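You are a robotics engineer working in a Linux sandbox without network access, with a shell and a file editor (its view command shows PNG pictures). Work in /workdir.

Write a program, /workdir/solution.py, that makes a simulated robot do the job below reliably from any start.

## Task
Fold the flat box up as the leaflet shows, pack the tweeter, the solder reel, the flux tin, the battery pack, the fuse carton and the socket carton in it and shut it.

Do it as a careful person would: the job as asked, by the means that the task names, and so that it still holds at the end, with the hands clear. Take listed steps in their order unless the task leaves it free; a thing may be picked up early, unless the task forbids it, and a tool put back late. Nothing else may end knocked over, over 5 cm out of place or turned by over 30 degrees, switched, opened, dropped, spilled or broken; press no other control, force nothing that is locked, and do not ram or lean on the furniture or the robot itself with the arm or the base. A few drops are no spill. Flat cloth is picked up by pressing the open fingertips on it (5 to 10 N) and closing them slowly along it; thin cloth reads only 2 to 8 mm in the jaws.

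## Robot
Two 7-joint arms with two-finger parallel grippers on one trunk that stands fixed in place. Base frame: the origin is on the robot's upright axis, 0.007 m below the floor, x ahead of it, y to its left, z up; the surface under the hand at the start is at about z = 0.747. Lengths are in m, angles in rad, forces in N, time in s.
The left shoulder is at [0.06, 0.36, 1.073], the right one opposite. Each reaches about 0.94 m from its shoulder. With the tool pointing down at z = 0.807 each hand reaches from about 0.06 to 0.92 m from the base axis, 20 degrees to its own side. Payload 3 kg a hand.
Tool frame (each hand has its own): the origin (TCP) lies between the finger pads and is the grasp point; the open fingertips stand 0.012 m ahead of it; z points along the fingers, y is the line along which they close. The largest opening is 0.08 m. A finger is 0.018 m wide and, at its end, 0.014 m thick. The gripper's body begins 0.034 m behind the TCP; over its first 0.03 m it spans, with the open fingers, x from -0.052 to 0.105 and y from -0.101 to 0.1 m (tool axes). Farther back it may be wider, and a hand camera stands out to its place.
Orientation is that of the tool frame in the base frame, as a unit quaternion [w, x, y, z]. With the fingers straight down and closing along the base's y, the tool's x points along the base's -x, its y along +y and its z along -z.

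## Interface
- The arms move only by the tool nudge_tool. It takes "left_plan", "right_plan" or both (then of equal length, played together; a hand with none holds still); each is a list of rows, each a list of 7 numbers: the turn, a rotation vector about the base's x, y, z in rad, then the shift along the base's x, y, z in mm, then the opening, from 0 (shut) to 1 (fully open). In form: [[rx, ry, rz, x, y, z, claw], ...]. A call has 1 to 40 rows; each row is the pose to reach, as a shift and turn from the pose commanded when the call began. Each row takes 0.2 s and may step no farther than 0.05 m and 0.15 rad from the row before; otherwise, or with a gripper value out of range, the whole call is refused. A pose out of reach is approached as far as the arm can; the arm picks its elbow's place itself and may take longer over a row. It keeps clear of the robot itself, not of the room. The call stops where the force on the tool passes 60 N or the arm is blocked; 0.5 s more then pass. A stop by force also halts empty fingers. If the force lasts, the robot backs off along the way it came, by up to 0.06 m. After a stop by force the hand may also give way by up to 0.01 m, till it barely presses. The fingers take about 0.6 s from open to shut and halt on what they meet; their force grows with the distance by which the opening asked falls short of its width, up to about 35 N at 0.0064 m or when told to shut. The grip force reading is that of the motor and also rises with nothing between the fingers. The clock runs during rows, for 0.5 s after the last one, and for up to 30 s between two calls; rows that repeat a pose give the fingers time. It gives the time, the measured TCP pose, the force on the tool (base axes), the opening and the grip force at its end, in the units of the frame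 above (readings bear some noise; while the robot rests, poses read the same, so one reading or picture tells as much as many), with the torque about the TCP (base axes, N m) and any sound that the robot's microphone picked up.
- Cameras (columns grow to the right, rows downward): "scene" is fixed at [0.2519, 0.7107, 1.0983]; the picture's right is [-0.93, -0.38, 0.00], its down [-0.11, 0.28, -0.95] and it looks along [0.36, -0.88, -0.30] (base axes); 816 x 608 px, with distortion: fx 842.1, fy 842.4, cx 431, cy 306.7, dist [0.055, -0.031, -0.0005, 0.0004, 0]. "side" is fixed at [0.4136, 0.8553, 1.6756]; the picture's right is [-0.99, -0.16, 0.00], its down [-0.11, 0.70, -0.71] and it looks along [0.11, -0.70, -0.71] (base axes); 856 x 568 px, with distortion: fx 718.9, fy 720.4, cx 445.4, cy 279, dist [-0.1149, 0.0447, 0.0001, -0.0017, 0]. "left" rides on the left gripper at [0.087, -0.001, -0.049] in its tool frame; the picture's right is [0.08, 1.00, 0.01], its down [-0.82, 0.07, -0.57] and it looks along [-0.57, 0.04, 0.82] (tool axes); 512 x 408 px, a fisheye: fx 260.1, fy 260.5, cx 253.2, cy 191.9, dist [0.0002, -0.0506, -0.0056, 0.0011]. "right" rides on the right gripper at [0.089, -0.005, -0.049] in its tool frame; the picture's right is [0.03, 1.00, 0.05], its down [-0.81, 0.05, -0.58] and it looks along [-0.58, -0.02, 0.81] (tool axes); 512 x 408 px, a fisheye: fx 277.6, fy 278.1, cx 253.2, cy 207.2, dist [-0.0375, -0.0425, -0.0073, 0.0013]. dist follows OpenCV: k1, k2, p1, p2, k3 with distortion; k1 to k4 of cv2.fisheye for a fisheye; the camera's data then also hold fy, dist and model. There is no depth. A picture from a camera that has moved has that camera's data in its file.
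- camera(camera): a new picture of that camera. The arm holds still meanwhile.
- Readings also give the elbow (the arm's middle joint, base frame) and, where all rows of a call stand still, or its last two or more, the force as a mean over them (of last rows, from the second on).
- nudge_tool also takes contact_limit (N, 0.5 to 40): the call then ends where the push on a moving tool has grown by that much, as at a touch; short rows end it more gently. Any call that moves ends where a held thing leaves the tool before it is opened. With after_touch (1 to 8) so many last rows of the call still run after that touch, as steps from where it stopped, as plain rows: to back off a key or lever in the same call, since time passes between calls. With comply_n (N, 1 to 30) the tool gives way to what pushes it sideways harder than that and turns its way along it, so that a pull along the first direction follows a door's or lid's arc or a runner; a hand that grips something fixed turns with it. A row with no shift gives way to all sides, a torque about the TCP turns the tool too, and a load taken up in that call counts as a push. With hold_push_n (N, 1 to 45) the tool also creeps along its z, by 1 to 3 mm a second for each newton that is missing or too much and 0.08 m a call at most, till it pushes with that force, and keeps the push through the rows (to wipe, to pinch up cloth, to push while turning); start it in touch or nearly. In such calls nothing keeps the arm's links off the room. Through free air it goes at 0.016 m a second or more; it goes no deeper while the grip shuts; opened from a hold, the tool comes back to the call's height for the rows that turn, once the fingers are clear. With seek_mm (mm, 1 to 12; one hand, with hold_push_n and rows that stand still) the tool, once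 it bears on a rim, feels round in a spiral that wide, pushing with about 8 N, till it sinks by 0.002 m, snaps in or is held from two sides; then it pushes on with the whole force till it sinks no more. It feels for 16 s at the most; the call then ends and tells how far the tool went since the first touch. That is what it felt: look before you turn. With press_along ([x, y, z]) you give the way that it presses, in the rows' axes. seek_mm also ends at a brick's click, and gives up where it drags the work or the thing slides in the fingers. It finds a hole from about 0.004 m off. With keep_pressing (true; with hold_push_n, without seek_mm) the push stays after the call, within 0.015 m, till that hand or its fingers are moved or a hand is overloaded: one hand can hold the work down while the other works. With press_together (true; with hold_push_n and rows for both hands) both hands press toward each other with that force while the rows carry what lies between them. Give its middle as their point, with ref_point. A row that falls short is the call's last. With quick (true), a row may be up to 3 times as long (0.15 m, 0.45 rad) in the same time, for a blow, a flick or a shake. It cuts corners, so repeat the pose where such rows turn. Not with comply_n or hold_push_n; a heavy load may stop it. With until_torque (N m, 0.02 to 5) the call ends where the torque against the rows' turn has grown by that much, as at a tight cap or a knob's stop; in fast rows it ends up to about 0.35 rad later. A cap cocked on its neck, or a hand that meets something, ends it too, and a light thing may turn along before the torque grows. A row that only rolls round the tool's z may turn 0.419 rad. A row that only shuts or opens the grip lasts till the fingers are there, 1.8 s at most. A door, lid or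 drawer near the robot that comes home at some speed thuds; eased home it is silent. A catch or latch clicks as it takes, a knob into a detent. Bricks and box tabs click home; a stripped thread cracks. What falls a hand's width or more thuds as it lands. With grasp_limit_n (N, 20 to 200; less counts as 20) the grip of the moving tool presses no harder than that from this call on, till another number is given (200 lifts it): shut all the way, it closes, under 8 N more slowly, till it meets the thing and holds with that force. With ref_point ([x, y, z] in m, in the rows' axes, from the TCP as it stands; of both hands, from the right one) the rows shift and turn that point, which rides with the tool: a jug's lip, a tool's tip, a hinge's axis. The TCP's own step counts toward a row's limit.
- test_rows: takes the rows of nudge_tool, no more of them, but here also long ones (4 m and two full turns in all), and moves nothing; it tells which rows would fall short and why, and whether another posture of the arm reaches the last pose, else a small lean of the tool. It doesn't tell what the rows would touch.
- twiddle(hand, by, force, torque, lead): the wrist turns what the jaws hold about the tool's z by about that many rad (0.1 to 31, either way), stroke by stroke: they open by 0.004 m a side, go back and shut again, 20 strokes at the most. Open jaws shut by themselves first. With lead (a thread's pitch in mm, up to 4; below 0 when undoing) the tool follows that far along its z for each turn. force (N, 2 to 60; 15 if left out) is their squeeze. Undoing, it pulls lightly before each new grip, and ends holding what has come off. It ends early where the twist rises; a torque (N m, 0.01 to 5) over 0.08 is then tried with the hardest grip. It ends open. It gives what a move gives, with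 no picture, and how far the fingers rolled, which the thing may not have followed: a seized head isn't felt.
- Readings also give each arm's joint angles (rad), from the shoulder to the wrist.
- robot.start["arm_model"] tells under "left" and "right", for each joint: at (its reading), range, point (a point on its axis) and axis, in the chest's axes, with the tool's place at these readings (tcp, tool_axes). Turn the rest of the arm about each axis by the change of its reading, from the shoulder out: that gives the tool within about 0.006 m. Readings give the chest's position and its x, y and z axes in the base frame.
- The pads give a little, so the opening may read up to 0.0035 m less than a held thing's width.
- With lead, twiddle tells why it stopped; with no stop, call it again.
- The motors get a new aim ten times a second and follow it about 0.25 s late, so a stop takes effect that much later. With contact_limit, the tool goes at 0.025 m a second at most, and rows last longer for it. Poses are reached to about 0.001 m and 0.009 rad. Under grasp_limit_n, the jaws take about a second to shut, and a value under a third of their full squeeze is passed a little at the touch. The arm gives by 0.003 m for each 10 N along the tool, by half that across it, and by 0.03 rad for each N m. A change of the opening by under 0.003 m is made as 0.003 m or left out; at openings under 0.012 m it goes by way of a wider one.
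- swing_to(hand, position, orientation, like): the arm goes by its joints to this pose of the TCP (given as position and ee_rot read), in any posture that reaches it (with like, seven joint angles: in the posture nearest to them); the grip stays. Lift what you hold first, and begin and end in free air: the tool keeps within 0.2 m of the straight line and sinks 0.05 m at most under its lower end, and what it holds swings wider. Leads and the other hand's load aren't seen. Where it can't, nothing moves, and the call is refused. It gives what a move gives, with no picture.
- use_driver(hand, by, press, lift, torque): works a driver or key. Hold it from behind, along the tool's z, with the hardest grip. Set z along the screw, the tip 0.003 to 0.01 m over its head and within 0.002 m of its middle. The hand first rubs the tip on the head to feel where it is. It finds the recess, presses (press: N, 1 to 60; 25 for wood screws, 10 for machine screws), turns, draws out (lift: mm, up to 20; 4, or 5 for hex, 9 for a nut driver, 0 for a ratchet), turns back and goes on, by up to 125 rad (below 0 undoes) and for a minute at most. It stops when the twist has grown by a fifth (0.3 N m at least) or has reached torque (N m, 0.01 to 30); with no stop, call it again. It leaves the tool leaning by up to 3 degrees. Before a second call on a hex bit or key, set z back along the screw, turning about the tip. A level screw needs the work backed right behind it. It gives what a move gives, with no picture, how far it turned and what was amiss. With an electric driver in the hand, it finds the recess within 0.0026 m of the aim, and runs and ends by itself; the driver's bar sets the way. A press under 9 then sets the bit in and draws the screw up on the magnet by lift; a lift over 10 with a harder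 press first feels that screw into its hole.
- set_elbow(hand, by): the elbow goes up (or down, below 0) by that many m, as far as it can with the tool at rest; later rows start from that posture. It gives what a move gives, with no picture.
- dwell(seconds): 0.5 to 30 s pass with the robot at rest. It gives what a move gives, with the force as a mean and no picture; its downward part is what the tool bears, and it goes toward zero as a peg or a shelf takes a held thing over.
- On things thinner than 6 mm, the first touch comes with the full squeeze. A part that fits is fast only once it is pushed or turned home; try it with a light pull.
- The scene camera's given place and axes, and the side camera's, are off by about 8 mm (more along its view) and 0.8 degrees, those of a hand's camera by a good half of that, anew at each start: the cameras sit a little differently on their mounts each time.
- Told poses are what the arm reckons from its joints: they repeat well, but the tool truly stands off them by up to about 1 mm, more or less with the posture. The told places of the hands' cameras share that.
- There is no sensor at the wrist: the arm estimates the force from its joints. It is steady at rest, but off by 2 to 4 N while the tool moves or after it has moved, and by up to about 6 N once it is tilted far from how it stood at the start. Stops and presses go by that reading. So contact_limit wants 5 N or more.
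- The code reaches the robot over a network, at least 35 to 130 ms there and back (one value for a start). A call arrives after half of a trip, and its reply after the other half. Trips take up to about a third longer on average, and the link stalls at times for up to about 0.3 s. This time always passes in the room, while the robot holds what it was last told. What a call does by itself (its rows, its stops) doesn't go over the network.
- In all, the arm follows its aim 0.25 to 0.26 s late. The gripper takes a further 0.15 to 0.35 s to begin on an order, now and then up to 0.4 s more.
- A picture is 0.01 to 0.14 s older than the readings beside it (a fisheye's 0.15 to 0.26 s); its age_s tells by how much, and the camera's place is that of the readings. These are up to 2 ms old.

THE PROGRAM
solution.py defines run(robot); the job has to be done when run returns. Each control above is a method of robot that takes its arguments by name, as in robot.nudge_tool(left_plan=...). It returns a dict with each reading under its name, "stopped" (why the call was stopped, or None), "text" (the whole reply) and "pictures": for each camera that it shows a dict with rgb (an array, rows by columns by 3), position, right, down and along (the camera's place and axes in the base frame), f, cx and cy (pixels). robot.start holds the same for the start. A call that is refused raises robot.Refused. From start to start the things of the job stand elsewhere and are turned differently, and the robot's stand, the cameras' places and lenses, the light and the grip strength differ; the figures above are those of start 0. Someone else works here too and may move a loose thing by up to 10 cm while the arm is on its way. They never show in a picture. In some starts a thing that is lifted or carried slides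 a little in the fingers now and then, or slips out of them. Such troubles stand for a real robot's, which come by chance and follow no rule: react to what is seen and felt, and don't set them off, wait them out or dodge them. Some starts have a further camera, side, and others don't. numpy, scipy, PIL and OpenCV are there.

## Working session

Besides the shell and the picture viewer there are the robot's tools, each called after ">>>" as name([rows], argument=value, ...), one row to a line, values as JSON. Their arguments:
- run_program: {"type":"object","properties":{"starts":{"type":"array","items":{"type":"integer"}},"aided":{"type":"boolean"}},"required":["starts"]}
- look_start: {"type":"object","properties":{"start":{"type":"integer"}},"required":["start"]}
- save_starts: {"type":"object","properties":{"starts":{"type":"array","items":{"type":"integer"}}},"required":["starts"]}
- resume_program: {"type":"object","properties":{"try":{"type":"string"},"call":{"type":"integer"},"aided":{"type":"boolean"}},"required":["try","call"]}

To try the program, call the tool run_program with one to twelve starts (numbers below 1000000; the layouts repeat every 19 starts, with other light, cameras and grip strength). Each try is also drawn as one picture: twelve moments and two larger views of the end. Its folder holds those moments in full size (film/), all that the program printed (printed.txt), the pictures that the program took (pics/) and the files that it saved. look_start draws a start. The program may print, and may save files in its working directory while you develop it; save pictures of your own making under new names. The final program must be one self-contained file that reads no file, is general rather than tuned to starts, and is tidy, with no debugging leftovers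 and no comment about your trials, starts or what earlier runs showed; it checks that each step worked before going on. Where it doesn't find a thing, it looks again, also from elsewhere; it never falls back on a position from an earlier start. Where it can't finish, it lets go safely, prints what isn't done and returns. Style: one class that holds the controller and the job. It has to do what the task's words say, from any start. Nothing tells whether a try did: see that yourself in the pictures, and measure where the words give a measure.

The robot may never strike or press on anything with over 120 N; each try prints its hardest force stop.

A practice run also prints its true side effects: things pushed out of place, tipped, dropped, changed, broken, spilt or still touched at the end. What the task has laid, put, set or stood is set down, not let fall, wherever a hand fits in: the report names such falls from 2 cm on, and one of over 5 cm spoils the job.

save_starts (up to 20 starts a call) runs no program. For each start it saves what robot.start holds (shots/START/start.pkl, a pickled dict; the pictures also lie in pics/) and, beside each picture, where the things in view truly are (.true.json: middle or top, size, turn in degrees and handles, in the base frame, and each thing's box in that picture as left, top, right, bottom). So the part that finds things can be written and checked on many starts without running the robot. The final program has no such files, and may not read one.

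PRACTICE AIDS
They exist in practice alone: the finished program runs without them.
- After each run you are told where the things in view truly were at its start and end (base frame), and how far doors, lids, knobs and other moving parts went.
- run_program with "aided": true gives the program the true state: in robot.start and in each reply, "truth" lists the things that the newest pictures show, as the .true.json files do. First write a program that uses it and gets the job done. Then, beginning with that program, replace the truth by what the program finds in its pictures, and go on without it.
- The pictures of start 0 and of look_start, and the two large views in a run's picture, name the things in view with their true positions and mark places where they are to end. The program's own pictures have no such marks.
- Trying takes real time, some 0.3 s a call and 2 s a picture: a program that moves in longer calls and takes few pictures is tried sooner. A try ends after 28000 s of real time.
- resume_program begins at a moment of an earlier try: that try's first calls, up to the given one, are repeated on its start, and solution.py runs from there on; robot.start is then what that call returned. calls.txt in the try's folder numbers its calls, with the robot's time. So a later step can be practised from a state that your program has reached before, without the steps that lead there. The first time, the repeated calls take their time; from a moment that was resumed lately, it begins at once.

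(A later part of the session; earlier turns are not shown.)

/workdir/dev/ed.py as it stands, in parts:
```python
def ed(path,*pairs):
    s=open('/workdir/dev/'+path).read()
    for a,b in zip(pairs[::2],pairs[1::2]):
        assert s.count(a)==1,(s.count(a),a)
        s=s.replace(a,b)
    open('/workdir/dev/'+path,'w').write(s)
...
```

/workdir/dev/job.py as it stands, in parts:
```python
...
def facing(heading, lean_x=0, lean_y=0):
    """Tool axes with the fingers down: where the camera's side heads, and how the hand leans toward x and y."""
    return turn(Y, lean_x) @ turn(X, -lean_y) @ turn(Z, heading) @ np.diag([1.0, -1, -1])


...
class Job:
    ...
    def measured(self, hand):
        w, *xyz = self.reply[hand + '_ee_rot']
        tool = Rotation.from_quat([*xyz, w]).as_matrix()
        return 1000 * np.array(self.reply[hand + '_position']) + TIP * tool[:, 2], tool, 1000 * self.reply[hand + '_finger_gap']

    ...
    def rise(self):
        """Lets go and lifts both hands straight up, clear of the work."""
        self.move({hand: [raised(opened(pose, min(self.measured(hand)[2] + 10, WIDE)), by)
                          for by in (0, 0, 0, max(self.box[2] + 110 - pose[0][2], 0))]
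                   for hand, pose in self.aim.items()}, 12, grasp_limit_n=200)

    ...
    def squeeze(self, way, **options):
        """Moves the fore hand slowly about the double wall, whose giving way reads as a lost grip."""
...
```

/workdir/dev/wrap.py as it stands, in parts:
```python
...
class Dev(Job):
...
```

```bash
cd /workdir; cat dev/wrap.py dev/fake.py dev/ed.py dev/tv.py solution.py; ls runs | tail -5; ls runs/053_start18
```

```text
import sys,pickle,warnings,traceback; sys.path.insert(0,'/workdir/dev'); warnings.simplefilter('ignore')
import job
from job import *
np.set_printoptions(precision=1,suppress=True,linewidth=200)
NAMES={'front wall':'front','wall top':'top','inner wall':'inner','back wall':'back','lid':'lid','lid flap':'flap'}
for a,b in(('side','side'),('front ear','front ear'),('back ear','back ear'),('lid wing','wing')): NAMES['right '+a]=b+'+'; NAMES['left '+a]=b+'-'
SH=lambda n:''.join(w[0] for w in n.split())+(n[-1] if n[-1] in'+-' else n[1])
class Proxy:
    def __init__(s,r,n): s.r=r; s.n=n; s.start=r.start; s.Refused=r.Refused; s.T={}; s.age={}; s.eat(r.start)
    def eat(s,x):
        for t in x.get('truth',[]): s.T[t['name']]=t; s.age[t['name']]=s.n
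    def __getattr__(s,k):
        def f(**a):
            x=getattr(s.r,k)(**a); s.n+=1; s.eat(x)
            if 'clock' in x:
                s.clock=x['clock']; g=sys._getframe(1)
                while g.f_code.co_name in('move','work','wait','squeeze'): g=g.f_back
                j=getattr(s,'job',None); ex=[l for l in x['text'].split('\n') if not l.startswith(('left_','right_','chest','clock','left joints','right joints','stops so far'))]
                if ex and k!='swing_to': print('  !',s.n,g.f_code.co_name,[e[:90] for e in ex])
                if j is not None and j.box is not None:
                    j.reply=x; t=f'{s.n} {s.clock:.0f}s {g.f_code.co_name}:{g.f_lineno}'
                    for h in HANDS:
                        if h+'_plan' in a or np.linalg.norm(x[h+'_contact_force'])>8: t+=f" {h[0]}{to_frame(j.box,j.measured(h)[0]).round()} f{(np.array(x[h+'_contact_force'])@axes_of(j.box)).round()} g{x[h+'_finger_gap']*1000:.0f}"
                    open('log.txt','a').write(' '.join((t+' '+j.truth()).replace('. ',' ').replace('.]',']').split())+'\n')
            return x
        return f
class Dev(Job):
    def __init__(s,robot,state=None):
        n=0
        if state: n=int(state.split('/')[1]); D=pickle.load(open(f'/workdir/runs/{state}.pkl','rb')); robot.start.update(D['reply'])
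        super().__init__(Proxy(robot,n)); s.robot.job=s; s.shown={}
        if state: s.__dict__.update(D)
    def true_angles(s):
        A={NAMES[n[9:]]:t['now'] for n,t in s.robot.T.items() if 'now' in t and n[9:] in NAMES}
        return A if s.fore=='left' else {k.translate({43:45,45:43}):v for k,v in A.items()}
    def truth(s):
        b=s.robot.T.get('flat box')
        if not b: return ''
        return f"b{to_frame(s.box,np.array(b['centre'])*1000).round()} y{(b['yaw']-s.box[3]+180)%360-180:.0f} "+(f"t{b['tilt']} " if b['tilt'] else '')+' '.join(f'{SH(k)}={v:.0f}' for k,v in s.true_angles().items() if abs(v-s.shown.get(k,0))>1.5 and not s.shown.update({k:v}))
    def save(s):
        D={k:v for k,v in s.__dict__.items() if k!='robot'}; D['tangles']=s.true_angles(); D['T']=dict(s.robot.T)
        D['views']=[{**v,'rgb':np.float16(v['rgb']),'grey':None} for v in s.views]
        D['reply']={k:v for k,v in s.reply.items() if k!='pictures'}
        pickle.dump(D,open(f'{s.robot.n}.pkl','wb'))
    def report(s,tag):
        A=s.true_angles(); s.__dict__.setdefault('told',{})
        print(s.robot.n,f'{s.robot.clock:.0f}s',tag,' '.join(s.truth().split()),' '.join(f'{SH(k)}={v:.0f}/{s.angles[k]:.0f}' for k,v in A.items() if abs(v-s.told.get(k,0))>2.5 and not s.told.update({k:v})))
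        s.save()
import sys,time; sys.path.insert(0,'/workdir/dev')
from kin import ARM,Rot
import numpy as np
np.set_printoptions(precision=1,suppress=True,linewidth=200)
H=('left','right')
class Fake:
    """kinematics only"""
    class Refused(Exception): pass
    def __init__(s):
        s.q={'left':np.array([-.1,0,.3,2.3,0,.9,.2]),'right':np.array([-.1,0,.3,2.3,0,.9,.2])}
        s.P={h:ARM[h].fk(s.q[h])[:2] for h in H}; s.g={h:.08 for h in H}; s.t=0; s.reset(); s.start=s.rep()
    def reset(s): s.m=dict(hand=(999,''),link=(999,''),jm=(999,''),err=(0,''),elb=(0,''))
    def rep(s):
        r={'stopped':None,'text':'','clock':s.t}
        for h in H:
            q=Rot.from_matrix(s.P[h][1]).as_quat(); r.update({h+'_position':s.P[h][0],h+'_ee_rot':[q[3],*q[:3]],h+'_finger_gap':s.g[h],h+'_joint angles':s.q[h],h+'_contact_force':[0,0,0]})
        return r
    def note(s,e):
        f=sys._getframe(2)
        while f.f_code.co_name in('move','work','nudge_tool'): f=f.f_back
        w=f'{f.f_code.co_name}:{f.f_lineno}'
        a,b=ARM['left'],ARM['right']; D=1000*(np.linalg.norm(a.spheres(s.q['left'])[:,None]-b.spheres(s.q['right'])[None],axis=2)-a.sr[:,None]-b.sr[None])
        for k,v in dict(hand=D[13:,13:].min(),link=min(D[:13].min(),D[:,:13].min()),jm=57.3*min(ARM[h].margin(s.q[h]) for h in H),err=-e*1000,elb=1000*b.fk(s.q['right'])[2][3][1]).items():
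            if round(v)<s.m[k][0]: s.m[k]=(round(v),w)
    def nudge_tool(s,**a):
        P0=dict(s.P); hs=[h for h in H if h+'_plan' in a]; prev={h:np.zeros(7) for h in hs}
        for i in range(len(a[hs[0]+'_plan'])):
            e=0
            for h in hs:
                r=np.array(a[h+'_plan'][i]); assert np.linalg.norm(r[3:6]-prev[h][3:6])<=50 and (Rot.from_rotvec(r[:3])*Rot.from_rotvec(prev[h][:3]).inv()).magnitude()<=.15; prev[h]=r
                s.P[h]=(P0[h][0]+r[3:6]/1000,Rot.from_rotvec(r[:3]).as_matrix()@P0[h][1]); s.g[h]=r[6]*.08
                s.q[h],x=ARM[h].step(s.q[h],*s.P[h],it=8); e=max(e,x)
            s.note(e); s.t+=.2
        s.t+=.65; return s.rep()
    def dwell(s,seconds): s.t+=seconds; return s.rep()
    def swing_to(s,hand,position,orientation,like):
        s.q[hand],e=ARM[hand].line(np.array(like,float),np.array(position),Rot.from_quat([*orientation[1:],orientation[0]]).as_matrix()); s.t+=3; s.swings=getattr(s,'swings',0)+1; return s.rep()
from job import *
class Dry(Job):
    def look_from(s,poses):
        s.move({h:[p] for h,p in poses.items()})
        for h in poses: s.tuck_elbow(h)
        return []
import job
job.fit_box=lambda v,f,a,*k,**kw:(f,a)
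if __name__=='__main__':
    worst={}
    for box in eval(sys.argv[1]):
        r=Fake(); j=Dry(r); j.box=np.array([box[0],box[1],740,box[2]],float); j.fore,j.aft=HANDS if cosd(box[2])<0 else HANDS[::-1]
        j.look_around(); j.inspect()
        for n,f in j.steps()[2:]:
            if len(sys.argv)>2 and n not in sys.argv[2:]: continue
            r.reset(); f(); j.inspect()
            for k,v in r.m.items(): worst.setdefault(n,{}).setdefault(k,[]).append(v)
        print(box,'t',round(r.t),'swings',getattr(r,'swings',0))
    lim=dict(hand=40,link=40,jm=15,err=-1,elb=-385)
    for n,m in worst.items(): print(n,*[f'{k}={[a for a,b in v]}@{min(v)[1]}' for k,v in m.items() if min(v)[0]<lim[k]])
def ed(path,*pairs):
    s=open('/workdir/dev/'+path).read()
    for a,b in zip(pairs[::2],pairs[1::2]):
        assert s.count(a)==1,(s.count(a),a)
        s=s.replace(a,b)
    open('/workdir/dev/'+path,'w').write(s)
def put(path,text):
    """replace the functions or methods defined in text by name; a new one goes after the one before it"""
    import re
    s=open('/workdir/dev/'+path).read(); text=text.strip('\n'); ind=re.match(' *',text).group(); end=None
    for blk in re.split(r'\n+(?=%sdef )'%ind,text):
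        name=re.match(r' *def (\w+)',blk).group(1)
        m=re.search(r'^%sdef %s\(.*(\n+%s .*)*'%(ind,name,ind),s,re.M)
        if m: a,b=m.span()
        else: a=b=end; blk=('\n\n' if ind else '\n\n\n')+blk
        s=s[:a]+blk+s[b:]; end=a+len(blk)
    open('/workdir/dev/'+path,'w').write(s)
def cut(path,*names):
    import re
    s=open('/workdir/dev/'+path).read()
    for name in names:
        m=re.search(r'^( *)def %s\(.*(\n+\1 .*)*\n+'%name,s,re.M); s=s[:m.start()]+s[m.end():]
    open('/workdir/dev/'+path,'w').write(s)
import sys,pickle,glob,json,time,warnings; sys.path.insert(0,'/workdir/dev'); warnings.simplefilter('ignore')
from geo import *
np.set_printoptions(precision=1,suppress=True,linewidth=200)
def truth(n):
    T={}
    for f in glob.glob(f'/workdir/shots/{n}/pics/*.true.json'): T.update({t['name']:t for t in json.load(open(f))['things']})
    return T
def loadviews(d):
    seat={h:np.zeros(6) for h in HANDS}; V=[]
    for h,pic,r in pickle.load(open(d+'/views.pkl','rb')):
        q=r[h+'_ee_rot']; V.append(make_view(pic,np.array(r[h+'_position'])*1000,Rotation.from_quat([*q[1:],q[0]]).as_matrix(),r[h+'_finger_gap']*1000,seat[h]))
    return V,seat
def tframe(n):
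    b=truth(n)['flat box']; return np.array([b['centre'][0]*1000,b['centre'][1]*1000,(b['centre'][2]*1000-1.5+b['foot_top_z'][0]*1000+b['foot_top_z'][1]*1000-3)/3,b['yaw']])
def whiten(V,f):
    P=to_base(f,lattice(np.linspace(-80,80,9),np.linspace(-160,260,20),[3])[:,:,0])
    for v in V: v['white']=np.nanmedian([sample(w['rgb'],project(w,P)) for w in V if w['seat'] is v['seat']],axis=(0,1,2))
def startviews(n):
    r=pickle.load(open(f'/workdir/shots/{n}/start.pkl','rb')); V=[]
    for h in HANDS:
        q=r[h+'_ee_rot']; V.append(make_view(r['pictures'][h],np.array(r[h+'_position'])*1000,Rotation.from_quat([*q[1:],q[0]]).as_matrix(),80,np.zeros(6)))
    return V
SHOTS=sorted(int(d.split('/')[-1]) for d in glob.glob('/workdir/shots/*'))
def sheet(ims,cols,out='a'):
    ims=[np.clip(np.nan_to_num(i),0,255).astype(np.uint8) for i in ims]; ims=[i if i.ndim==3 else np.dstack([i]*3) for i in ims]; ims+=[0*ims[0]]*(-len(ims)%cols)
    cv2.imwrite(f'/workdir/dev/{out}.png',np.vstack([np.hstack(ims[i:i+cols]) for i in range(0,len(ims),cols)])[:,:,::-1])
def state(p):
    D=pickle.load(open(p if p.startswith('/') else f'/workdir/runs/{p}.pkl','rb'))
    for v in D['views']: v['rgb']=np.float32(v['rgb']); v['grey']=v['rgb'].mean(2)
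    return D
import sys; sys.path.insert(0,'/workdir/dev')
from wrap import *
def run(robot):
    j=Dev(robot); j.survey(); j.report('survey'); print(j.bench,j.station)
    for n,f in j.steps():
        f(); j.inspect(); j.report(n)
050_start6
050_start8
051_start18
052_start18
053_start18
108.pkl
124.pkl
140.pkl
172.pkl
188.pkl
20.pkl
204.pkl
227.pkl
246.pkl
265.pkl
42.pkl
54.pkl
75.pkl
96.pkl
calls.txt
film
film.png
log.txt
pics
printed.txt
solution.py
```

```bash
cd /workdir; sed -n '/^14[0-9] /,$p' runs/053_start18/log.txt | cut -c1-190 | sed -n '1,32p;58,130p'
```

```text
140 252s tuck_elbow:202 b[-0 2 2] y-0
141 254s lower:184 r[ 0 60 70] f[ 0 -0 -2] g80 b[0 3 2] y-0
142 255s lower:185 r[ 0 60 38] f[ 1 -1 -2] g80 b[0 3 2] y-0
143 257s lower:186 r[ 0 60 11] f[-0 -1 -0] g80 b[0 3 2] y-0
144 258s pin:455 r[ 0 60 5] f[ 4 5 23] g80 b[0 3 2] y-0
145 260s lower:184 l[ 0 -210 74] f[ 0 -0 -1] g22 r[ 0 60 5] f[ 5 5 24] g80 b[0 2 2] y-0
146 261s lower:185 l[ 0 -210 32] f[-1 -2 -0] g22 r[ 0 60 5] f[ 5 5 25] g80 b[0 2 2] y-0
147 263s lower:186 l[ 0 -210 4] f[ 1 -0 -1] g22 r[ 0 60 5] f[ 3 4 23] g80 b[0 2 2] y-0
148 265s raise_edge:461 l[ -0 -199 2] f[-1 -7 -1] g21 r[-0 60 5] f[ 3 4 23] g80 b[0 2 2] y-0
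149 272s raise_edge:462 l[ 5 -197 1] f[ 3 -6 0] g21 r[-1 61 5] f[ 4 7 24] g80 b[-1 3 2] y-0 in=4 to=4 fr=6
150 276s raise_edge:466 l[ -0 -163 66] f[ 3 -6 6] g79 r[-1 60 5] f[ 2 5 23] g80 b[-1 3 2] y-0 in=16 to=29 s-=79 s+=80 fr=49
151 282s fold_front:534 l[ -1 -90 46] f[ 1 -9 13] g79 r[-1 60 5] f[ 2 4 23] g80 b[-1 3 2] y-0 fe+=95 in=69 to=21 fr=92 fe-=95
152 285s fold_front:536 l[ -1 -89 43] f[-1 -3 8] g80 r[ 0 201 100] f[ 1 -2 0] g80 b[-1 3 2] y-0 in=71 to=25
153 287s fold_front:541 l[ -1 -66 36] f[-1 0 6] g35 b[-1 1 2] y-0 fe+=92 in=93 s-=82 s+=82 fe-=92
154 288s fold_front:541 l[ -2 -65 30] f[-0 -1 16] g35 b[-1 1 2] y-0 in=101
155 290s fold_front:541 l[ -2 -68 23] f[-1 2 13] g30 b[-1 1 2] y-0 in=110 to=32 s-=85 s+=85
156 291s fold_front:541 l[ -2 -72 17] f[0 4 8] g22 b[-1 1 2] y-0 fe+=90 in=116 to=42 fr=89 fe-=90
157 293s fold_front:541 l[ -1 -76 13] f[ 1 1 -1] g13 b[-1 -0 2] y-0 in=122 to=50 s-=87 s+=87
158 294s fold_front:541 l[ -1 -76 13] f[1 2 4] g13 b[-1 -0 2] y-0
159 295s fold_front:542 l[ -0 -78 12] f[ 1 -0 -0] g9 b[ 0 -0 2] y-0 to=57
160 296s fold_front:546 l[ -1 -78 12] f[ 5 -2 12] g9 b[0 1 2] y-0 to=58
161 297s fold_front:546 l[ -1 -78 12] f[ 8 -5 23] g9 b[0 1 2] y-0
162 298s fold_front:546 l[ -1 -78 12] f[11 -6 31] g9 b[0 1 2] y-0 in=120
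163 298s fold_front:546 l[ -1 -78 10] f[11 -7 33] g9 b[-1 1 2] y-0 to=60
164 300s fold_front:546 l[ -2 -77 4] f[ 4 -5 27] g9 b[-1 1 2] y-0
165 301s fold_front:547 l[ -0 -78 10] f[0 0 0] g9 b[ 1 -0 7] y1
166 304s fold_front:548 l[ -0 -78 37] f[ 0 0 -0] g30 b[ 1 -11 13] y-0 t5 in=105 li=2 to=41 fr=87
167 307s rise:194 l[ 0 -79 110] f[ 1 -0 -1] g40 r[ 0 200 110] f[-0 1 -3] g80 b[ 2 -0 2] y-0 fe+=82 in=70 li=-0 to=33 fr=52 fe-=82
168 309s look_from:220 l[ 40 -150 220] f[ 1 -1 -1] g80 r[-70 240 230] f[ 1 1 -1] g80 b[ 2 -0 2] y-0
171 310s tuck_elbow:202 b[ 2 -0 2] y-0
172 311s tuck_elbow:202 b[ 2 -0 2] y-0
173 313s lower:184 l[-20 -77 116] f[ 1 0 -0] g80 b[2 3 2] y-0 s-=84 s+=84
203 367s tuck_elbow:202 b[4 1 2] y0
204 368s tuck_elbow:202 b[4 1 2] y0
205 370s lower:184 l[ 0 -77 115] f[ 0 0 -1] g80 b[2 3 2] y-0 s+=84
206 371s lower:185 l[ -0 -78 83] f[1 1 0] g80 b[2 3 2] y-0
207 373s lower:186 l[ -0 -78 55] f[1 1 1] g80 b[2 3 2] y-0 fe+=79 in=82 to=35 fr=38 fe-=78
208 374s pin:455 l[ 0 -77 53] f[ 9 0 31] g80 b[1 3 2] y-0 fe+=80 in=85 s-=85 fe-=80
209 377s lower:184 l[ -0 -76 52] f[ 8 1 28] g80 r[-118 299 74] f[-0 -1 -1] g22 b[1 3 2] y-0 fe+=82 in=87 s+=87 fe-=82
210 379s lower:185 l[ -0 -76 51] f[ 9 1 27] g80 r[-119 300 33] f[ 1 0 -1] g22 b[1 3 2] y-0 s-=87
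211 380s lower:186 l[ -0 -76 50] f[ 6 3 24] g80 r[-119 300 4] f[ 0 -1 -0] g22 b[1 3 2] y-0
212 382s raise_edge:461 l[ -0 -77 50] f[ 6 -0 24] g80 r[-120 290 2] f[-3 9 -2] g21 b[1 3 2] y1 fe+=84 in=89 fe-=84
213 390s raise_edge:462 l[ -1 -79 48] f[ 5 -2 21] g80 r[-116 290 2] f[-1 7 -0] g21 b[ 1 -1 2] y-0 w-=-2 fe+=88 to=37 s-=91 fe-=88
214 394s raise_edge:466 l[ -1 -79 48] f[ 5 -2 20] g80 r[-112 224 130] f[-1 1 0] g80 b[ 1 -1 2] y-0 w-=2
215 396s fold_back:570 l[ -1 -79 48] f[ 4 -1 20] g80 r[-111 148 176] f[-1 -0 -2] g80 b[ 0 -1 2] y-0 fe+=90 s+=91 fe-=90
216 399s fold_back:573 l[ -1 -79 48] f[ 4 -1 21] g80 r[-112 60 125] f[ 0 0 -1] g80 b[ 0 -1 2] y-0
217 408s fold_back:576 l[ -1 -79 48] f[ 3 -2 20] g80 r[-45 176 128] f[ 1 -1 0] g80 b[ 0 -1 2] y-0 fe+=92 li=16 fe-=92
218 410s fold_back:576 l[ -1 -79 48] f[ 4 -3 21] g80 r[-45 218 10] f[ 1 -1 1] g80 b[ 0 -1 2] y-0 li=2
219 411s fold_back:577 l[ -1 -79 48] f[ 3 -2 20] g80 r[-45 217 3] f[1 1 4] g80 b[ 0 -1 2] y-0 li=0
220 415s fold_back:578 l[ -1 -79 48] f[ 4 -3 20] g80 b[ 0 -1 2] y-0
221 417s fold_back:579 l[ -1 -79 48] f[ 3 -2 20] g80 r[-45 186 113] f[ 1 0 -2] g80 b[ 0 -1 2] y-0 fe+=94 li=6 fe-=94
222 420s rise:194 l[ 1 -78 110] f[ 1 -1 0] g80 r[-45 185 113] f[ 1 0 -2] g80 b[ 0 -1 2] y-0 fe+=80 in=70 to=33 fr=43 fe-=80
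223 424s look_from:220 l[ 40 -150 221] f[ 0 -0 1] g80 r[-70 240 230] f[ 2 -0 -2] g80 b[ 0 -1 2] y-0
226 425s tuck_elbow:202 b[ 0 -1 2] y-0
227 426s tuck_elbow:202 b[ 0 -1 2] y-0
228 428s fold_side:478 l[170 165 82] f[-0 1 0] g22 r[-153 262 81] f[ 0 0 -0] g80 b[1 2 2] y-1 s+=84 ba=2
229 429s tuck_elbow:202 b[1 2 2] y-1
230 430s lower:184 r[-101 215 70] f[-1 1 -1] g80 b[1 2 2] y-1
231 432s lower:185 r[-101 214 38] f[-0 0 -1] g80 b[1 2 2] y-1
232 433s lower:186 r[-102 214 10] f[-0 1 -0] g80 b[1 3 7] y-1 t3 li=3
233 435s pin:455 r[-102 214 5] f[ 3 3 21] g80 b[ 1 3 12] y-1 t5
234 436s lower:184 l[163 214 74] f[1 1 1] g22 r[-102 214 5] f[ 2 2 23] g80 b[ 1 3 12] y-1 t5 s-=84
235 437s lower:185 l[163 213 32] f[0 0 0] g22 r[-102 214 5] f[ 3 3 23] g80 b[ 1 3 12] y-1 t5
236 439s lower:186 l[163 213 4] f[ 2 1 -0] g22 r[-102 214 5] f[ 3 3 23] g80 b[ 1 3 12] y-1 t5
237 441s raise_edge:461 l[154 214 1] f[12 -1 1] g20 r[-102 214 5] f[ 2 3 22] g80 b[ 1 3 12] y-1 t5 w+=2
238 448s raise_edge:462 l[151 208 -0] f[ 7 -2 -4] g21 r[-105 213 6] f[-5 -1 20] g79 b[-4 3 12] y-1 t5 w+=13
239 452s raise_edge:466 l[137 215 22] f[6 1 1] g79 r[-105 213 5] f[-5 -0 21] g79 b[-4 3 11] y-1 t5 w+=112
240 454s fold_side:484 r[-105 213 5] f[-5 0 21] g79 b[-4 3 11] y-1 t5
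241 455s fold_side:485 l[149 214 24] f[ 2 1 -1] g22 r[-105 213 5] f[-5 0 22] g79 b[-4 3 11] y-1 t5 w+=60
242 458s fold_side:486 l[169 165 82] f[ 1 -0 -1] g22 r[-154 263 81] f[ 1 -2 -2] g80 b[-3 2 2] y-1 li=6
243 461s look_from:220 l[ 40 -150 220] f[ 2 0 -2] g80 r[-71 240 230] f[ 0 1 -2] g80 b[-3 2 2] y-1
246 462s tuck_elbow:202 b[-3 2 2] y-1
247 465s fold_side:478 l[153 164 82] f[1 0 0] g80 r[-169 263 82] f[ 0 -0 0] g22 b[0 3 2] y0
248 466s tuck_elbow:202 b[0 3 2] y0
249 468s lower:184 l[102 214 70] f[ 1 0 -0] g80 b[0 3 2] y0
250 469s lower:185 l[101 214 38] f[-0 0 1] g80 b[0 3 2] y0
251 471s lower:186 l[102 214 10] f[-0 -1 -1] g80 b[0 3 7] y0 t3 li=4
252 473s pin:455 l[101 215 5] f[ 8 -8 19] g79 b[ 0 4 12] y0 t6
253 474s lower:184 l[101 215 5] f[ 7 -5 17] g79 r[-163 215 74] f[ 0 -1 -1] g22 b[ 0 4 12] y0 t6
254 475s lower:185 l[101 215 5] f[ 7 -5 18] g79 r[-162 214 32] f[-1 -1 -0] g22 b[ 0 4 12] y0 t6
255 477s lower:186 l[101 215 5] f[ 7 -5 18] g79 r[-162 214 4] f[-0 -2 1] g22 b[ 0 4 12] y0 t6
256 478s raise_edge:461 l[102 215 5] f[ 8 -5 19] g79 r[-152 215 3] f[-12 -1 -2] g20 b[-1 4 12] y-1 t6 w-=5
257 486s raise_edge:462 l[102 216 5] f[ 9 -3 19] g79 r[-150 221 1] f[-7 2 -5] g21 b[-0 6 13] y-1 t6 w-=17
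258 490s raise_edge:466 l[102 216 5] f[ 8 -3 18] g79 r[-136 215 23] f[-5 -0 0] g79 b[-0 6 12] y-1 t6 w-=114
259 492s fold_side:484 l[102 216 5] f[ 9 -3 18] g79 b[-0 6 12] y-1 t6
260 494s fold_side:485 l[102 216 5] f[ 9 -3 18] g79 r[-149 214 24] f[ 1 0 -3] g22 b[-1 6 12] y-1 t6 w-=61
261 496s fold_side:486 l[154 165 81] f[ 2 1 -0] g80 r[-170 263 82] f[-0 0 -1] g22 b[-2 4 2] y-1 li=6
262 499s look_from:220 l[ 40 -150 220] f[3 0 0] g80 r[-70 240 230] f[-1 -2 -2] g80 b[-2 4 2] y-1
265 500s tuck_elbow:202 b[-2 4 2] y-1
266 504s fold_flap:585 r[-35 352 120] f[ 0 -1 0] g22 b[2 3 2] y0
267 507s lower:184 l[-35 150 70] f[ 1 -1 -1] g80 b[2 3 2] y0
268 508s lower:185 l[-36 150 38] f[ 1 -1 -0] g80 b[2 3 2] y0
269 510s lower:186 l[-36 150 10] f[ 0 -0 -0] g80 b[2 3 2] y0
270 512s pin:455 l[-36 150 5] f[ 6 -2 17] g79 b[ 2 4 11] y0 t5 w-=59 li=2
271 513s lower:184 l[-36 150 5] f[ 6 -1 17] g79 r[-34 351 74] f[ 1 -0 -0] g22 b[ 2 4 11] y0 t5
272 514s lower:185 l[-36 150 5] f[ 6 -1 18] g79 r[-34 351 33] f[ 1 0 -0] g22 b[ 2 4 11] y0 t5
273 516s lower:186 l[-36 150 5] f[ 6 -1 18] g79 r[-34 351 5] f[ 0 -0 -0] g22 b[ 2 4 11] y0 t5
274 518s raise_edge:461 l[-36 150 5] f[ 6 -2 17] g79 r[-35 343 2] f[ 1 12 -2] g20 b[ 2 4 11] y0 t5
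275 524s raise_edge:462 r[-41 341 3] f[ 1 1 -1] g22 b[-0 -1 6] y0 t3 w-=57
```

```bash
cd /workdir; grep -n "^def " dev/steps.py; sed -n '/^def front/,/^def /p' dev/steps.py; sed -n '/^def close3/,$p' dev/steps.py
```

```text
2:def pair(d,Y,hinge,length,tag):
24:def pin(d,x,y,lean=0,z=3):
27:def ear(d,k,s,e,top=132):
39:def front(d):
54:def move_item(d,k,name,xy,zb=0):
60:def flap(d,top=166):
76:def pinwall(d,x=35):
78:def back(d):
90:def pack(d,k,name,xy,rnd):
97:def back2(d):
115:def wings(d):
133:def squeeze(d,Y,hinge,L,Z=None,over=True):
151:def flap2(d):
163:def raise2(d):
169:def side(d,s,Y,hinge,L,top):
182:def lidpt(b,l,s,n):
184:def wingpose(s,x,b,l,S=122,n=20,lean=25,yaw=20):
186:def lidangles(d):
192:def close1(d):
199:def close2(d):
208:def flap3(d,top=164):
223:def pack2(d,k,name,xy,yaw):
230:def straddle(x,b,l,S=122,gam=15):
235:def close3(d):
def front(d):
    def W(y,z,ly=0,lx=0,yaw=0,g=80):
        R=rot('z',-yaw)@ori(0,lx,ly); return (np.array([0,y,z])+R@np.array([0,13.5+g/2,0.]),R,g)
    go=lambda way,**kw:d.go(F=[W(*w) for w in way],**kw)
    go([(-185,70),(-185,10)]); go([(-185,-.5),(-172,-.5),(-172,3)],step=4); d.show('pre','F')
    Y=-171.5
    for k in range(2):
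        go([(Y-1,3,0,0,10),(Y-1,3,0,12,10),(Y,3,0,12,0),(Y-1,3,0,12,-10),(Y-1,3,0,-12,-10),(Y,3,0,-12,0),(Y-1,3,0,-12,10),(Y-1,3,0,0,10),(Y,3)]); 
        Y+=1
    go([(-81.5-93*cosd(u)+3,93*sind(u)-10) for u in(20,30,40,50,60,70)]+[(-94,85),(-79,88)],step=8); d.show('up','F')
    for w in((-62,85),(-52,75),(-51,66,-4),(-46,57,-8),(-42,50,-10),(-36,48,-10)):
        go([w],step=6); d.show(f'over','F')
    d.go(B=[d.tip(d.B)+[0,10,15],[0,200,80]],step=15)
    for y,z,ly in((-49.5,36,-5),(-49,22,0),(-55,16,0),(-63.5,12,0),(-70,10,0),(-75,10,0)):
        go([(y+13.5,z,ly,0,0,y+84.5)],step=4); d.show('pinch','F')
def move_item(d,k,name,xy,zb=0):
def close3(d):
    def E(u,h=12,r=198):
        p,R,g=straddle(-122,90,0); return (np.array([p[0],81.5+r*cosd(u)-2,199*sind(u)-h]),R,g)
    d.go(B=[E(0,-140,225),E(0,-40,225),E(0,-6,225)]); pinwall(d,-30)
    d.go(B=[E(0,-6,200)]+[E(u) for u in(8,15,25,35,50,65,80)],step=10); d.show('up','B')
    d.go(B=[straddle(-122,*w) for w in((62,28,138),(72,32,128),(80,38,122),(86,41,122))],step=10); d.show('127','B'); d.wait(2)
    d.go(B=[straddle(-122,*w) for w in((76,36),(68,32))],step=20); d.show('back','')
    d.go(F=[[-30,-78,70],([160,-100,120],ori(-100,15),80),wingpose(1,150,68,32)]); d.rebox(); lidangles(d)
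    both=lambda way,**kw:d.go(F=[wingpose(1,*w) for w in way],B=[straddle(-w[0],*w[1:]) for w in way],**kw)
    both([(122,68,32)]); both([(85,68,32)],step=4); d.show('grip')
    for w in((72,48),(76,60),(80,72),(82,80),(85,82)):
        both([(85,*w)],step=8); d.show(f'{w}')
    d.pic('side')
    both([(100,85,82)],step=6); d.go(F=[wingpose(1,150,80,70)],B=[straddle(-100,85,82,122,0)]); d.show('rel','B')
    d.go(B=[straddle(-100,90,90,122,0)],step=4); d.show('home','B');  d.go(B=[d.tip(d.B,False)-[0,0,4]],step=2); d.show('press','B'); d.wait(4)
    d.go(B=[d.tip(d.B,False)+[0,0,100]]); lidangles(d); d.wait(20); lidangles(d); d.pic('side')
```

```bash
cd /workdir; cat runs/028*/printed.txt | cut -c1-200 | head -30; echo; cat runs/030*/printed.txt | cut -c1-200 | head -20; tail -3 runs/053_start18/calls.txt | cut -c1-300; cat runs/030*/solution.py | head -30
```

```text
sides t=54 box[-4. 2. 1.] y180 t0 LS=82 RS=78
-> t=69 box[-1. -1. 1.] y180 t0 RFE=79
-> t=81 box[-2. -2. 1.] y180 t0 LFE=78 LS=80
pre t=87 F[ 0.6 -230.4 2.1] e[ 0.6 -4.9 -0.9] f[ 0.7 -12.3 -1.7] g78.7 box[-2. -1. 1.] y180 t0 RS=76
up t=101 F[ 0.8 -132.5 88.1] e[0.8 0. 0.1] f[ 1.1 -3.2 0.1] g80.0 box[-3. 2. 1.] y180 t0 FW=87 IW=6 LS=78 RFE=88 WT=7
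over t=102 F[ 0.6 -116.2 85.1] e[ 0.6 -0.7 0.1] f[-0.1 -4.3 -0.1] g79.6 box[-3. 2. 1.] y180 t0 FW=94 IW=9 LFE=108 RFE=105 WT=11
over t=103 F[ 0.2 -104.8 77.7] e[0.2 0.7 2.7] f[ 2.7 -2.4 5.6] g80.0 box[-3. 2. 1.] y180 t0 IW=13 LFE=112 RFE=107 WT=25
over t=104 F[ -0.6 -103.3 65.6] e[-0.6 1.1 3.4] f[ 1.9 -0.8 5.5] g80.0 box[-3. 2. 1.] y180 t0 LFE=102 RFE=103 WT=39
over t=106 F[ -0.6 -97.4 53.3] e[-0.6 1.6 3.8] f[2.6 0.3 7.8] g80.0 box[-3. 2. 1.] y180 t0 LFE=108 RFE=109 WT=54
over t=106 F[ -0.7 -95.2 46.1] e[-0.7 -0.5 5.4] f[ 3.1 -6.1 12.2] g79.6 box[-3. 2. 1.] y180 t0 LFE=111 RFE=111 WT=63
over t=107 F[ -1.3 -91. 45.8] e[-1.3 -2.3 7.1] f[ 1.4 -9. 14.8] g79.4 box[-3. 2. 1.] y180 t0 WT=65
pinch t=112 F[ -1.8 -66.9 40.3] e[-1.8 -0. 7. ] f[ 2.6 -5.3 16.2] g35.0 box[-3. -2. 1.] y179 t0 FW=91 LFE=101 LS=91 RFE=107 RS=92 WT=88
pinch t=113 F[ -0.2 -66.3 23.6] e[-0.2 0.4 1.6] f[2.5 0.5 4.5] g35.0 box[-2. -0. 1.] y179 t0 IW=45 LFE=91 LS=89 RFE=92 RS=89
pinch t=114 F[ -0.1 -68.6 16.8] e[-0.1 1.1 0.8] f[2.3 1.2 4. ] g29.3 box[-3. -0. 1.] y180 t0 IW=49 WT=97
pinch t=115 F[ -0.1 -73. 14.9] e[-0.1 1. 2.9] f[3. 1.3 7.3] g21.5 box[-3. -0. 1.] y180 t0 FW=89 IW=65 RFE=90 WT=94
   ! ['stopped in row 1 (left hand): the held thing left the tool; the commanded pose is now the measured one']
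STOP t=117 F[ -0.1 -76.2 12.6] e[0. 0. 0.] f[1.3 1.3 1.6] g14.8 B[ 0.4 199.8 80. ] e[ 0.4 -0.2 -0. ] f[ 0.9 -1.4 -1.9] g80.0 box[-2. -0. 1.] y180 t0 IW=98 WT=73
Traceback (most recent call last):
  File "solution.py", line 18, in run
    front(d)
    ~~~~~^^^
  File "/workdir/dev/steps.py", line 49, in front
    go([(y+13.5,z,ly,0,0,y+84.5)],step=4); d.show('pinch','F')
    ~~^^^^^^^^^^^^^^^^^^^^^^^^^^^^^^^^^^^
  File "/workdir/dev/steps.py", line 38, in <lambda>
    go=lambda way,**kw:d.go(F=[W(*w) for w in way],**kw)

t=117 F[ 1.9 -76.1 12.4] e[0. 0. 0.] f[1.3 1.3 1.6] g14.8 B[ 2.2 199.9 80.1] e[0. 0. 0.] f[ 0.9 -1.4 -1.9] g80.0 box[0. 0. 1.] y180 t0 FW=89 IW=98 LS=88 RFE=90 RS=88 WT=73
shut t=118 F[ -0.6 -78.3 12.7] e[-0.6 -0.3 0.7] f[ 3.2 1.9 -0.5] g9.3 box[-3. -0. 2.] y180 t0 IW=109 WT=71
down t=119 F[ -0.8 -78.2 12.3] e[-0.8 -0.2 4.3] f[ 6.8 0.1 10.7] g9.3 box[-3. -0. 1.] y180 t0
down t=120 F[ -0.9 -78.3 11.9] e[-0.9 -0.3 7.9] f[ 9.3 -1.1 20.6] g9.3 box[-3. 1. 1.] y180 t0 IW=105 WT=76
   ! ['heard: click, click']
down t=121 F[ -1.2 -78.1 9.6] e[-1.2 -0.1 9.6] f[10. -2.8 27.8] g9.3 box[-3. 1. 1.] y180 t0 IW=100 WT=80
open t=122 F[ -1.2 -78. 9.5] e[-1.2 -0. 9.5] f[ 2.6 -0.5 -0.3] g30.4 box[-3. 1. 1.] y180 t0
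up t=124 F[ -0.3 -78.4 150.6] e[-0.3 -0.4 0.6] f[ 0.9 1.3 -0.6] g30.4 box[-3. 1. 1.] y180 t0
273 515.9 s nudge_tool
274 517.7 s nudge_tool
275 524.0 s nudge_tool
import sys; sys.path.insert(0,'/workdir/dev')
from steps import *
def run(robot):
    d=Dev(robot); d.show()
    d.go(F=[([0,-78,12],ori(0),0)]*2,grasp_limit_n=20); d.show('shut','F')
    for z in(8,4,0):
        d.go(F=[[0,-78,z]],step=2); d.show('down','F')
    d.go(F=[(None,None,30)]); d.show('open','F')
    d.go(F=[[0,-78,150]]); d.show('up','F')
    d.pic('scene','F')
```

View /workdir/runs/053_start18/film.png

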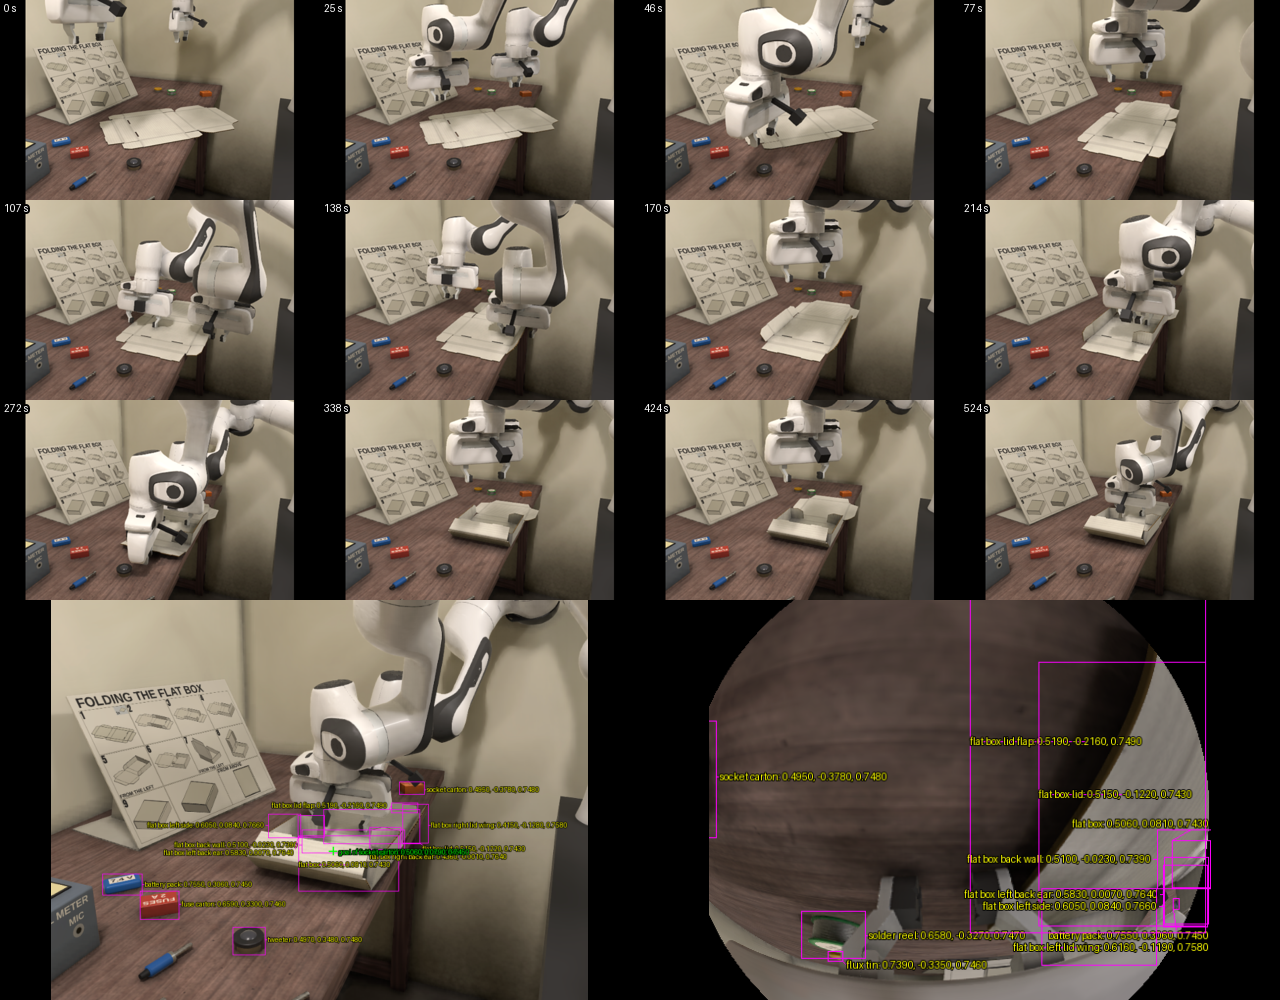

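```bash
cd /workdir/dev
python - <<'E'
from ed import *
ed('wrap.py',"robot.start.update(D['reply'])","fresh='left_position' in robot.start; robot.start.update({} if fresh else D['reply'])",
"        if state: s.__dict__.update(D)","""        if state:
            s.__dict__.update(D); s.robot.T={**D['T'],**s.robot.T}; s.robot.clock=robot.start['clock']
            if call: s.robot.n=call; s.reply=robot.start; s.aim={h:s.measured(h) for h in HANDS}""",
"def __init__(s,robot,state=None):","def __init__(s,robot,state=None,call=None):",
"                    open('log.txt'","                    open('joints.txt','a').write(repr((s.n,g.f_code.co_name,[x[h+'_joint angles'] for h in HANDS],[x[h+'_elbow'] for h in HANDS]))+'\\n')\n                    open('log.txt'")
E
cat > ../solution.py <<'E'
import sys; sys.path.insert(0,'/workdir/dev')
from wrap import *
def run(robot):
    j=Dev(robot,'053_start18/140',159); j.shown={}
    g=lambda z,gap=11,l=-15:(np.array([15,-78,z]),facing(0,l),gap)
    j.squeeze([(np.array([0,-78,14]),facing(0),13)]*2,grasp_limit_n=200)
    j.squeeze([g(22,13)])
    j.squeeze([g(22,10)]*2)
    for z in range(20,-8,-2):
        j.squeeze([g(z,10)])
        if j.heard.count('click')>=2 or j.reply['left_contact_force'][2]>42: break
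    j.squeeze([g(14,10)]); j.squeeze([g(14,30),g(40,30)]); j.rise()
E
tail -12 ../runs/053_start18/printed.txt | cut -c1-250
```

```text
    ~~~~~~~~~~~~~~~^^^^^^^^^^^^^^^^^^^^^^^^^^^^^
  File "/workdir/dev/job.py", line 462, in raise_edge
    self.work({hand: [pose(edge - bite + abs(twist) / 10, 2, NARROW, sway=sway, twist=twist)
    ~~~~~~~~~^^^^^^^^^^^^^^^^^^^^^^^^^^^^^^^^^^^^^^^^^^^^^^^^^^^^^^^^^^^^^^^^^^^^^^^^^^^^^^^
                      for bite in (6, 7.5) for sway, twist in WALK]})
                      ^^^^^^^^^^^^^^^^^^^^^^^^^^^^^^^^^^^^^^^^^^^^^^^
  File "/workdir/dev/job.py", line 179, in work
    self.move({hand: [pose_to_base(self.box, pose) for pose in way] for hand, way in ways.items()}, step, **options)
    ~~~~~~~~~^^^^^^^^^^^^^^^^^^^^^^^^^^^^^^^^^^^^^^^^^^^^^^^^^^^^^^^^^^^^^^^^^^^^^^^^^^^^^^^^^^^^^^^^^^^^^^^^^^^^^^^
  File "/workdir/dev/job.py", line 175, in move
    raise RuntimeError(self.reply['stopped'] or 'out of reach')
RuntimeError: stopped in row 29 (right hand): the arm was blocked (hand on something outside); the commanded pose is now the measured one
```

>>> resume_program(try="053_start18", call=159, aided=true)

```text
start 18: the program ran to its end; ended at 324 s after 22 calls; force stops 0; side effects: spares front is still touched; spares inner is still touched; picture: runs/054_start18/film.png
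truly, at the start (base frame, m): flat box middle [0.567, 0.058, 0.739], turned 137.0 degrees; tweeter middle [0.49, 0.313, 0.748], turned 67.0 degrees; flat box inside top [0.566, 0.057, 0.74], turned 137.0 degrees; solder reel middle [0.658, -0.327, 0.747], turned -33.0 degrees; flux tin middle [0.739, -0.335, 0.746], turned -22.0 degrees; battery pack middle [0.755, 0.306, 0.745], turned -126.0 degrees; fuse carton middle [0.659, 0.33, 0.746], turned 45.0 degrees; socket carton middle [0.495, -0.378, 0.748], turned 42.0 degrees; flat box left lid wing middle [0.507, -0.167, 0.739], turned to 0.0 degrees (shut 90.0, open 0.0); flat box left back ear middle [0.583, -0.099, 0.739], turned to 0.0 degrees (shut 90.0, open 0.0); flat box right front ear middle [0.552, 0.217, 0.739], turned to -0.0 degrees (shut 90.0, open 0.0); blue jack plug middle [0.565, 0.419, 0.744], turned 172.0 degrees; flat box inner wall middle [0.673, 0.172, 0.739], turned to -0.0 degrees (shut 90.0, open 0.0); flat box lid middle [0.429, -0.091, 0.739], turned to -0.0 degrees (shut 90.0, open 0.0); flat box wall top middle [0.656, 0.153, 0.739], turned to -0.0 degrees (shut 90.0, open 0.0); flat box left side middle [0.654, -0.023, 0.739], turned to 0.0 degrees (shut 90.0, open 0.0)
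truly, at the end (base frame, m): flat box middle [0.479, 0.09, 0.805], turned -175.0 degrees; tweeter middle [0.497, 0.348, 0.748], turned 76.0 degrees; flat box inside top [0.479, 0.088, 0.806], turned -175.0 degrees; solder reel middle [0.658, -0.327, 0.747], turned -33.0 degrees; flux tin middle [0.739, -0.335, 0.746], turned -22.0 degrees; battery pack middle [0.755, 0.306, 0.745], turned -126.0 degrees; fuse carton middle [0.659, 0.33, 0.746], turned 45.0 degrees; socket carton middle [0.495, -0.378, 0.748], turned 42.0 degrees; flat box inner wall middle [0.474, 0.145, 0.86], turned to 85.6 degrees (shut 90.0, open 0.0); flat box wall top middle [0.473, 0.165, 0.871], turned to 39.4 degrees (shut 90.0, open 0.0); flat box front wall middle [0.472, 0.168, 0.846], turned to 79.1 degrees (shut 90.0, open 0.0); flat box left front ear middle [0.542, 0.167, 0.845], turned to 88.5 degrees (shut 90.0, open 0.0); flat box right front ear middle [0.404, 0.156, 0.845], turned to 88.5 degrees (shut 90.0, open 0.0); flat box lid middle [0.495, -0.108, 0.762], turned to 0.9 degrees (shut 90.0, open 0.0); flat box left side middle [0.576, 0.093, 0.827], turned to 87.8 degrees (shut 90.0, open 0.0); flat box right side middle [0.382, 0.077, 0.827], turned to 87.8 degrees (shut 90.0, open 0.0)
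truly, parts that move: flat box left lid wing turns from 90 (shut) to 0 (open) degrees: 0 at the start, 0 to 0.1 on the way, 0.1 at the end; flat box left back ear turns from 90 (shut) to 0 (open) degrees: 0 at the start, -19.9 to 0 on the way, -6.5 at the end; flat box right front ear turns from 90 (shut) to 0 (open) degrees: -0 at the start, -21.9 to 135.5 on the way, 88.5 at the end; flat box inner wall turns from 90 (shut) to 0 (open) degrees: -0 at the start, -0 to 122.3 on the way, 85.6 at the end; flat box lid turns from 90 (shut) to 0 (open) degrees: -0 at the start, -0 to 1.1 on the way, 0.9 at the end; flat box wall top turns from 90 (shut) to 0 (open) degrees: -0 at the start, -0 to 69.4 on the way, 39.4 at the end; flat box left side turns from 90 (shut) to 0 (open) degrees: 0 at the start, 0 to 144.8 on the way, 87.8 at the end; flat box right side turns from 90 (shut) to 0 (open) degrees: 0 at the start, 0 to 145.7 on the way, 87.8 at the end
  ! 162 run ['stopped in row 2 (left hand): the held thing left the tool; the commanded pose is now the ']
  ! 165 run ['stopped in row 1 (left hand): the held thing left the tool; the commanded pose is now the ']
```

```bash
cd /workdir; cat runs/054_start18/log.txt | cut -c1-150
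```

```text
160 296s run:6 l[ -0 -78 14] f[ 1 1 -2] g14 b[ 0 -1 2] y-0 be-=-6 fe+=90 in=119 to=53 s-=88 s+=88 fr=90 fe-=90 be+=-8
161 298s run:7 l[ 15 -78 22] f[-0 2 -0] g14 b[14 -2 6] y1 t2
162 299s run:8 l[ 15 -78 22] f[-0 1 -0] g10 b[15 -0 7] y1 t1 in=122 to=55
163 300s run:8 l[ 15 -78 21] f[-0 1 0] g11 b[15 -1 5] y1 t2
164 301s run:10 l[ 15 -78 20] f[0 1 0] g10 b[15 -1 4] y1 t1
165 302s run:10 l[ 15 -78 18] f[ 1 1 -0] g10 b[15 -0 3] y1 t1 in=120
166 303s run:10 l[ 15 -78 18] f[ 1 1 -0] g10 b[15 -0 3] y1 t1
167 304s run:10 l[ 15 -78 16] f[ 1 -0 0] g10 b[15 -0 2] y1
168 305s run:10 l[ 15 -78 15] f[ 1 -1 3] g10 b[15 -0 2] y1
169 305s run:10 l[ 15 -78 14] f[ 1 -2 6] g10 b[15 -0 2] y1
170 306s run:10 l[ 15 -78 12] f[ 1 -1 5] g10 b[15 -0 2] y1 to=57
171 307s run:10 l[ 14 -78 10] f[-1 -0 5] g10 b[15 -0 2] y1
172 308s run:10 l[ 14 -78 10] f[ 1 -1 10] g10 b[15 -0 2] y1
173 308s run:10 l[ 14 -78 10] f[ 3 -3 15] g10 b[15 -0 2] y-0
174 309s run:10 l[ 14 -78 10] f[ 6 -4 20] g11 b[15 -0 2] y-0 in=117 to=60
175 310s run:10 l[ 13 -78 9] f[ 6 -3 23] g11 b[15 -0 2] y-0 in=115 to=63
176 311s run:10 l[ 13 -78 9] f[ 8 -3 28] g11 b[15 -0 2] y1 in=112 to=65
177 312s run:10 l[ 13 -78 8] f[ 7 -5 30] g11 b[15 -0 2] y1 in=109 to=68
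178 312s run:10 l[ 13 -78 8] f[ 9 -6 37] g12 b[15 -0 2] y1 in=107 to=69
179 314s run:12 l[ 15 -78 14] f[ 1 -0 1] g10 b[16 -0 6] y1 t1 in=111 to=68
180 321s run:12 l[ 15 -78 40] f[2 1 0] g30 b[ 17 -12 22] y-0 t5 in=100 to=48 fr=87
181 324s rise:194 l[ 15 -79 110] f[ 1 -0 -1] g42 r[ 0 200 110] f[ 1 0 -2] g80 b[ 17 -20 68] y1 t13 in=86 to=39 fr=79
```

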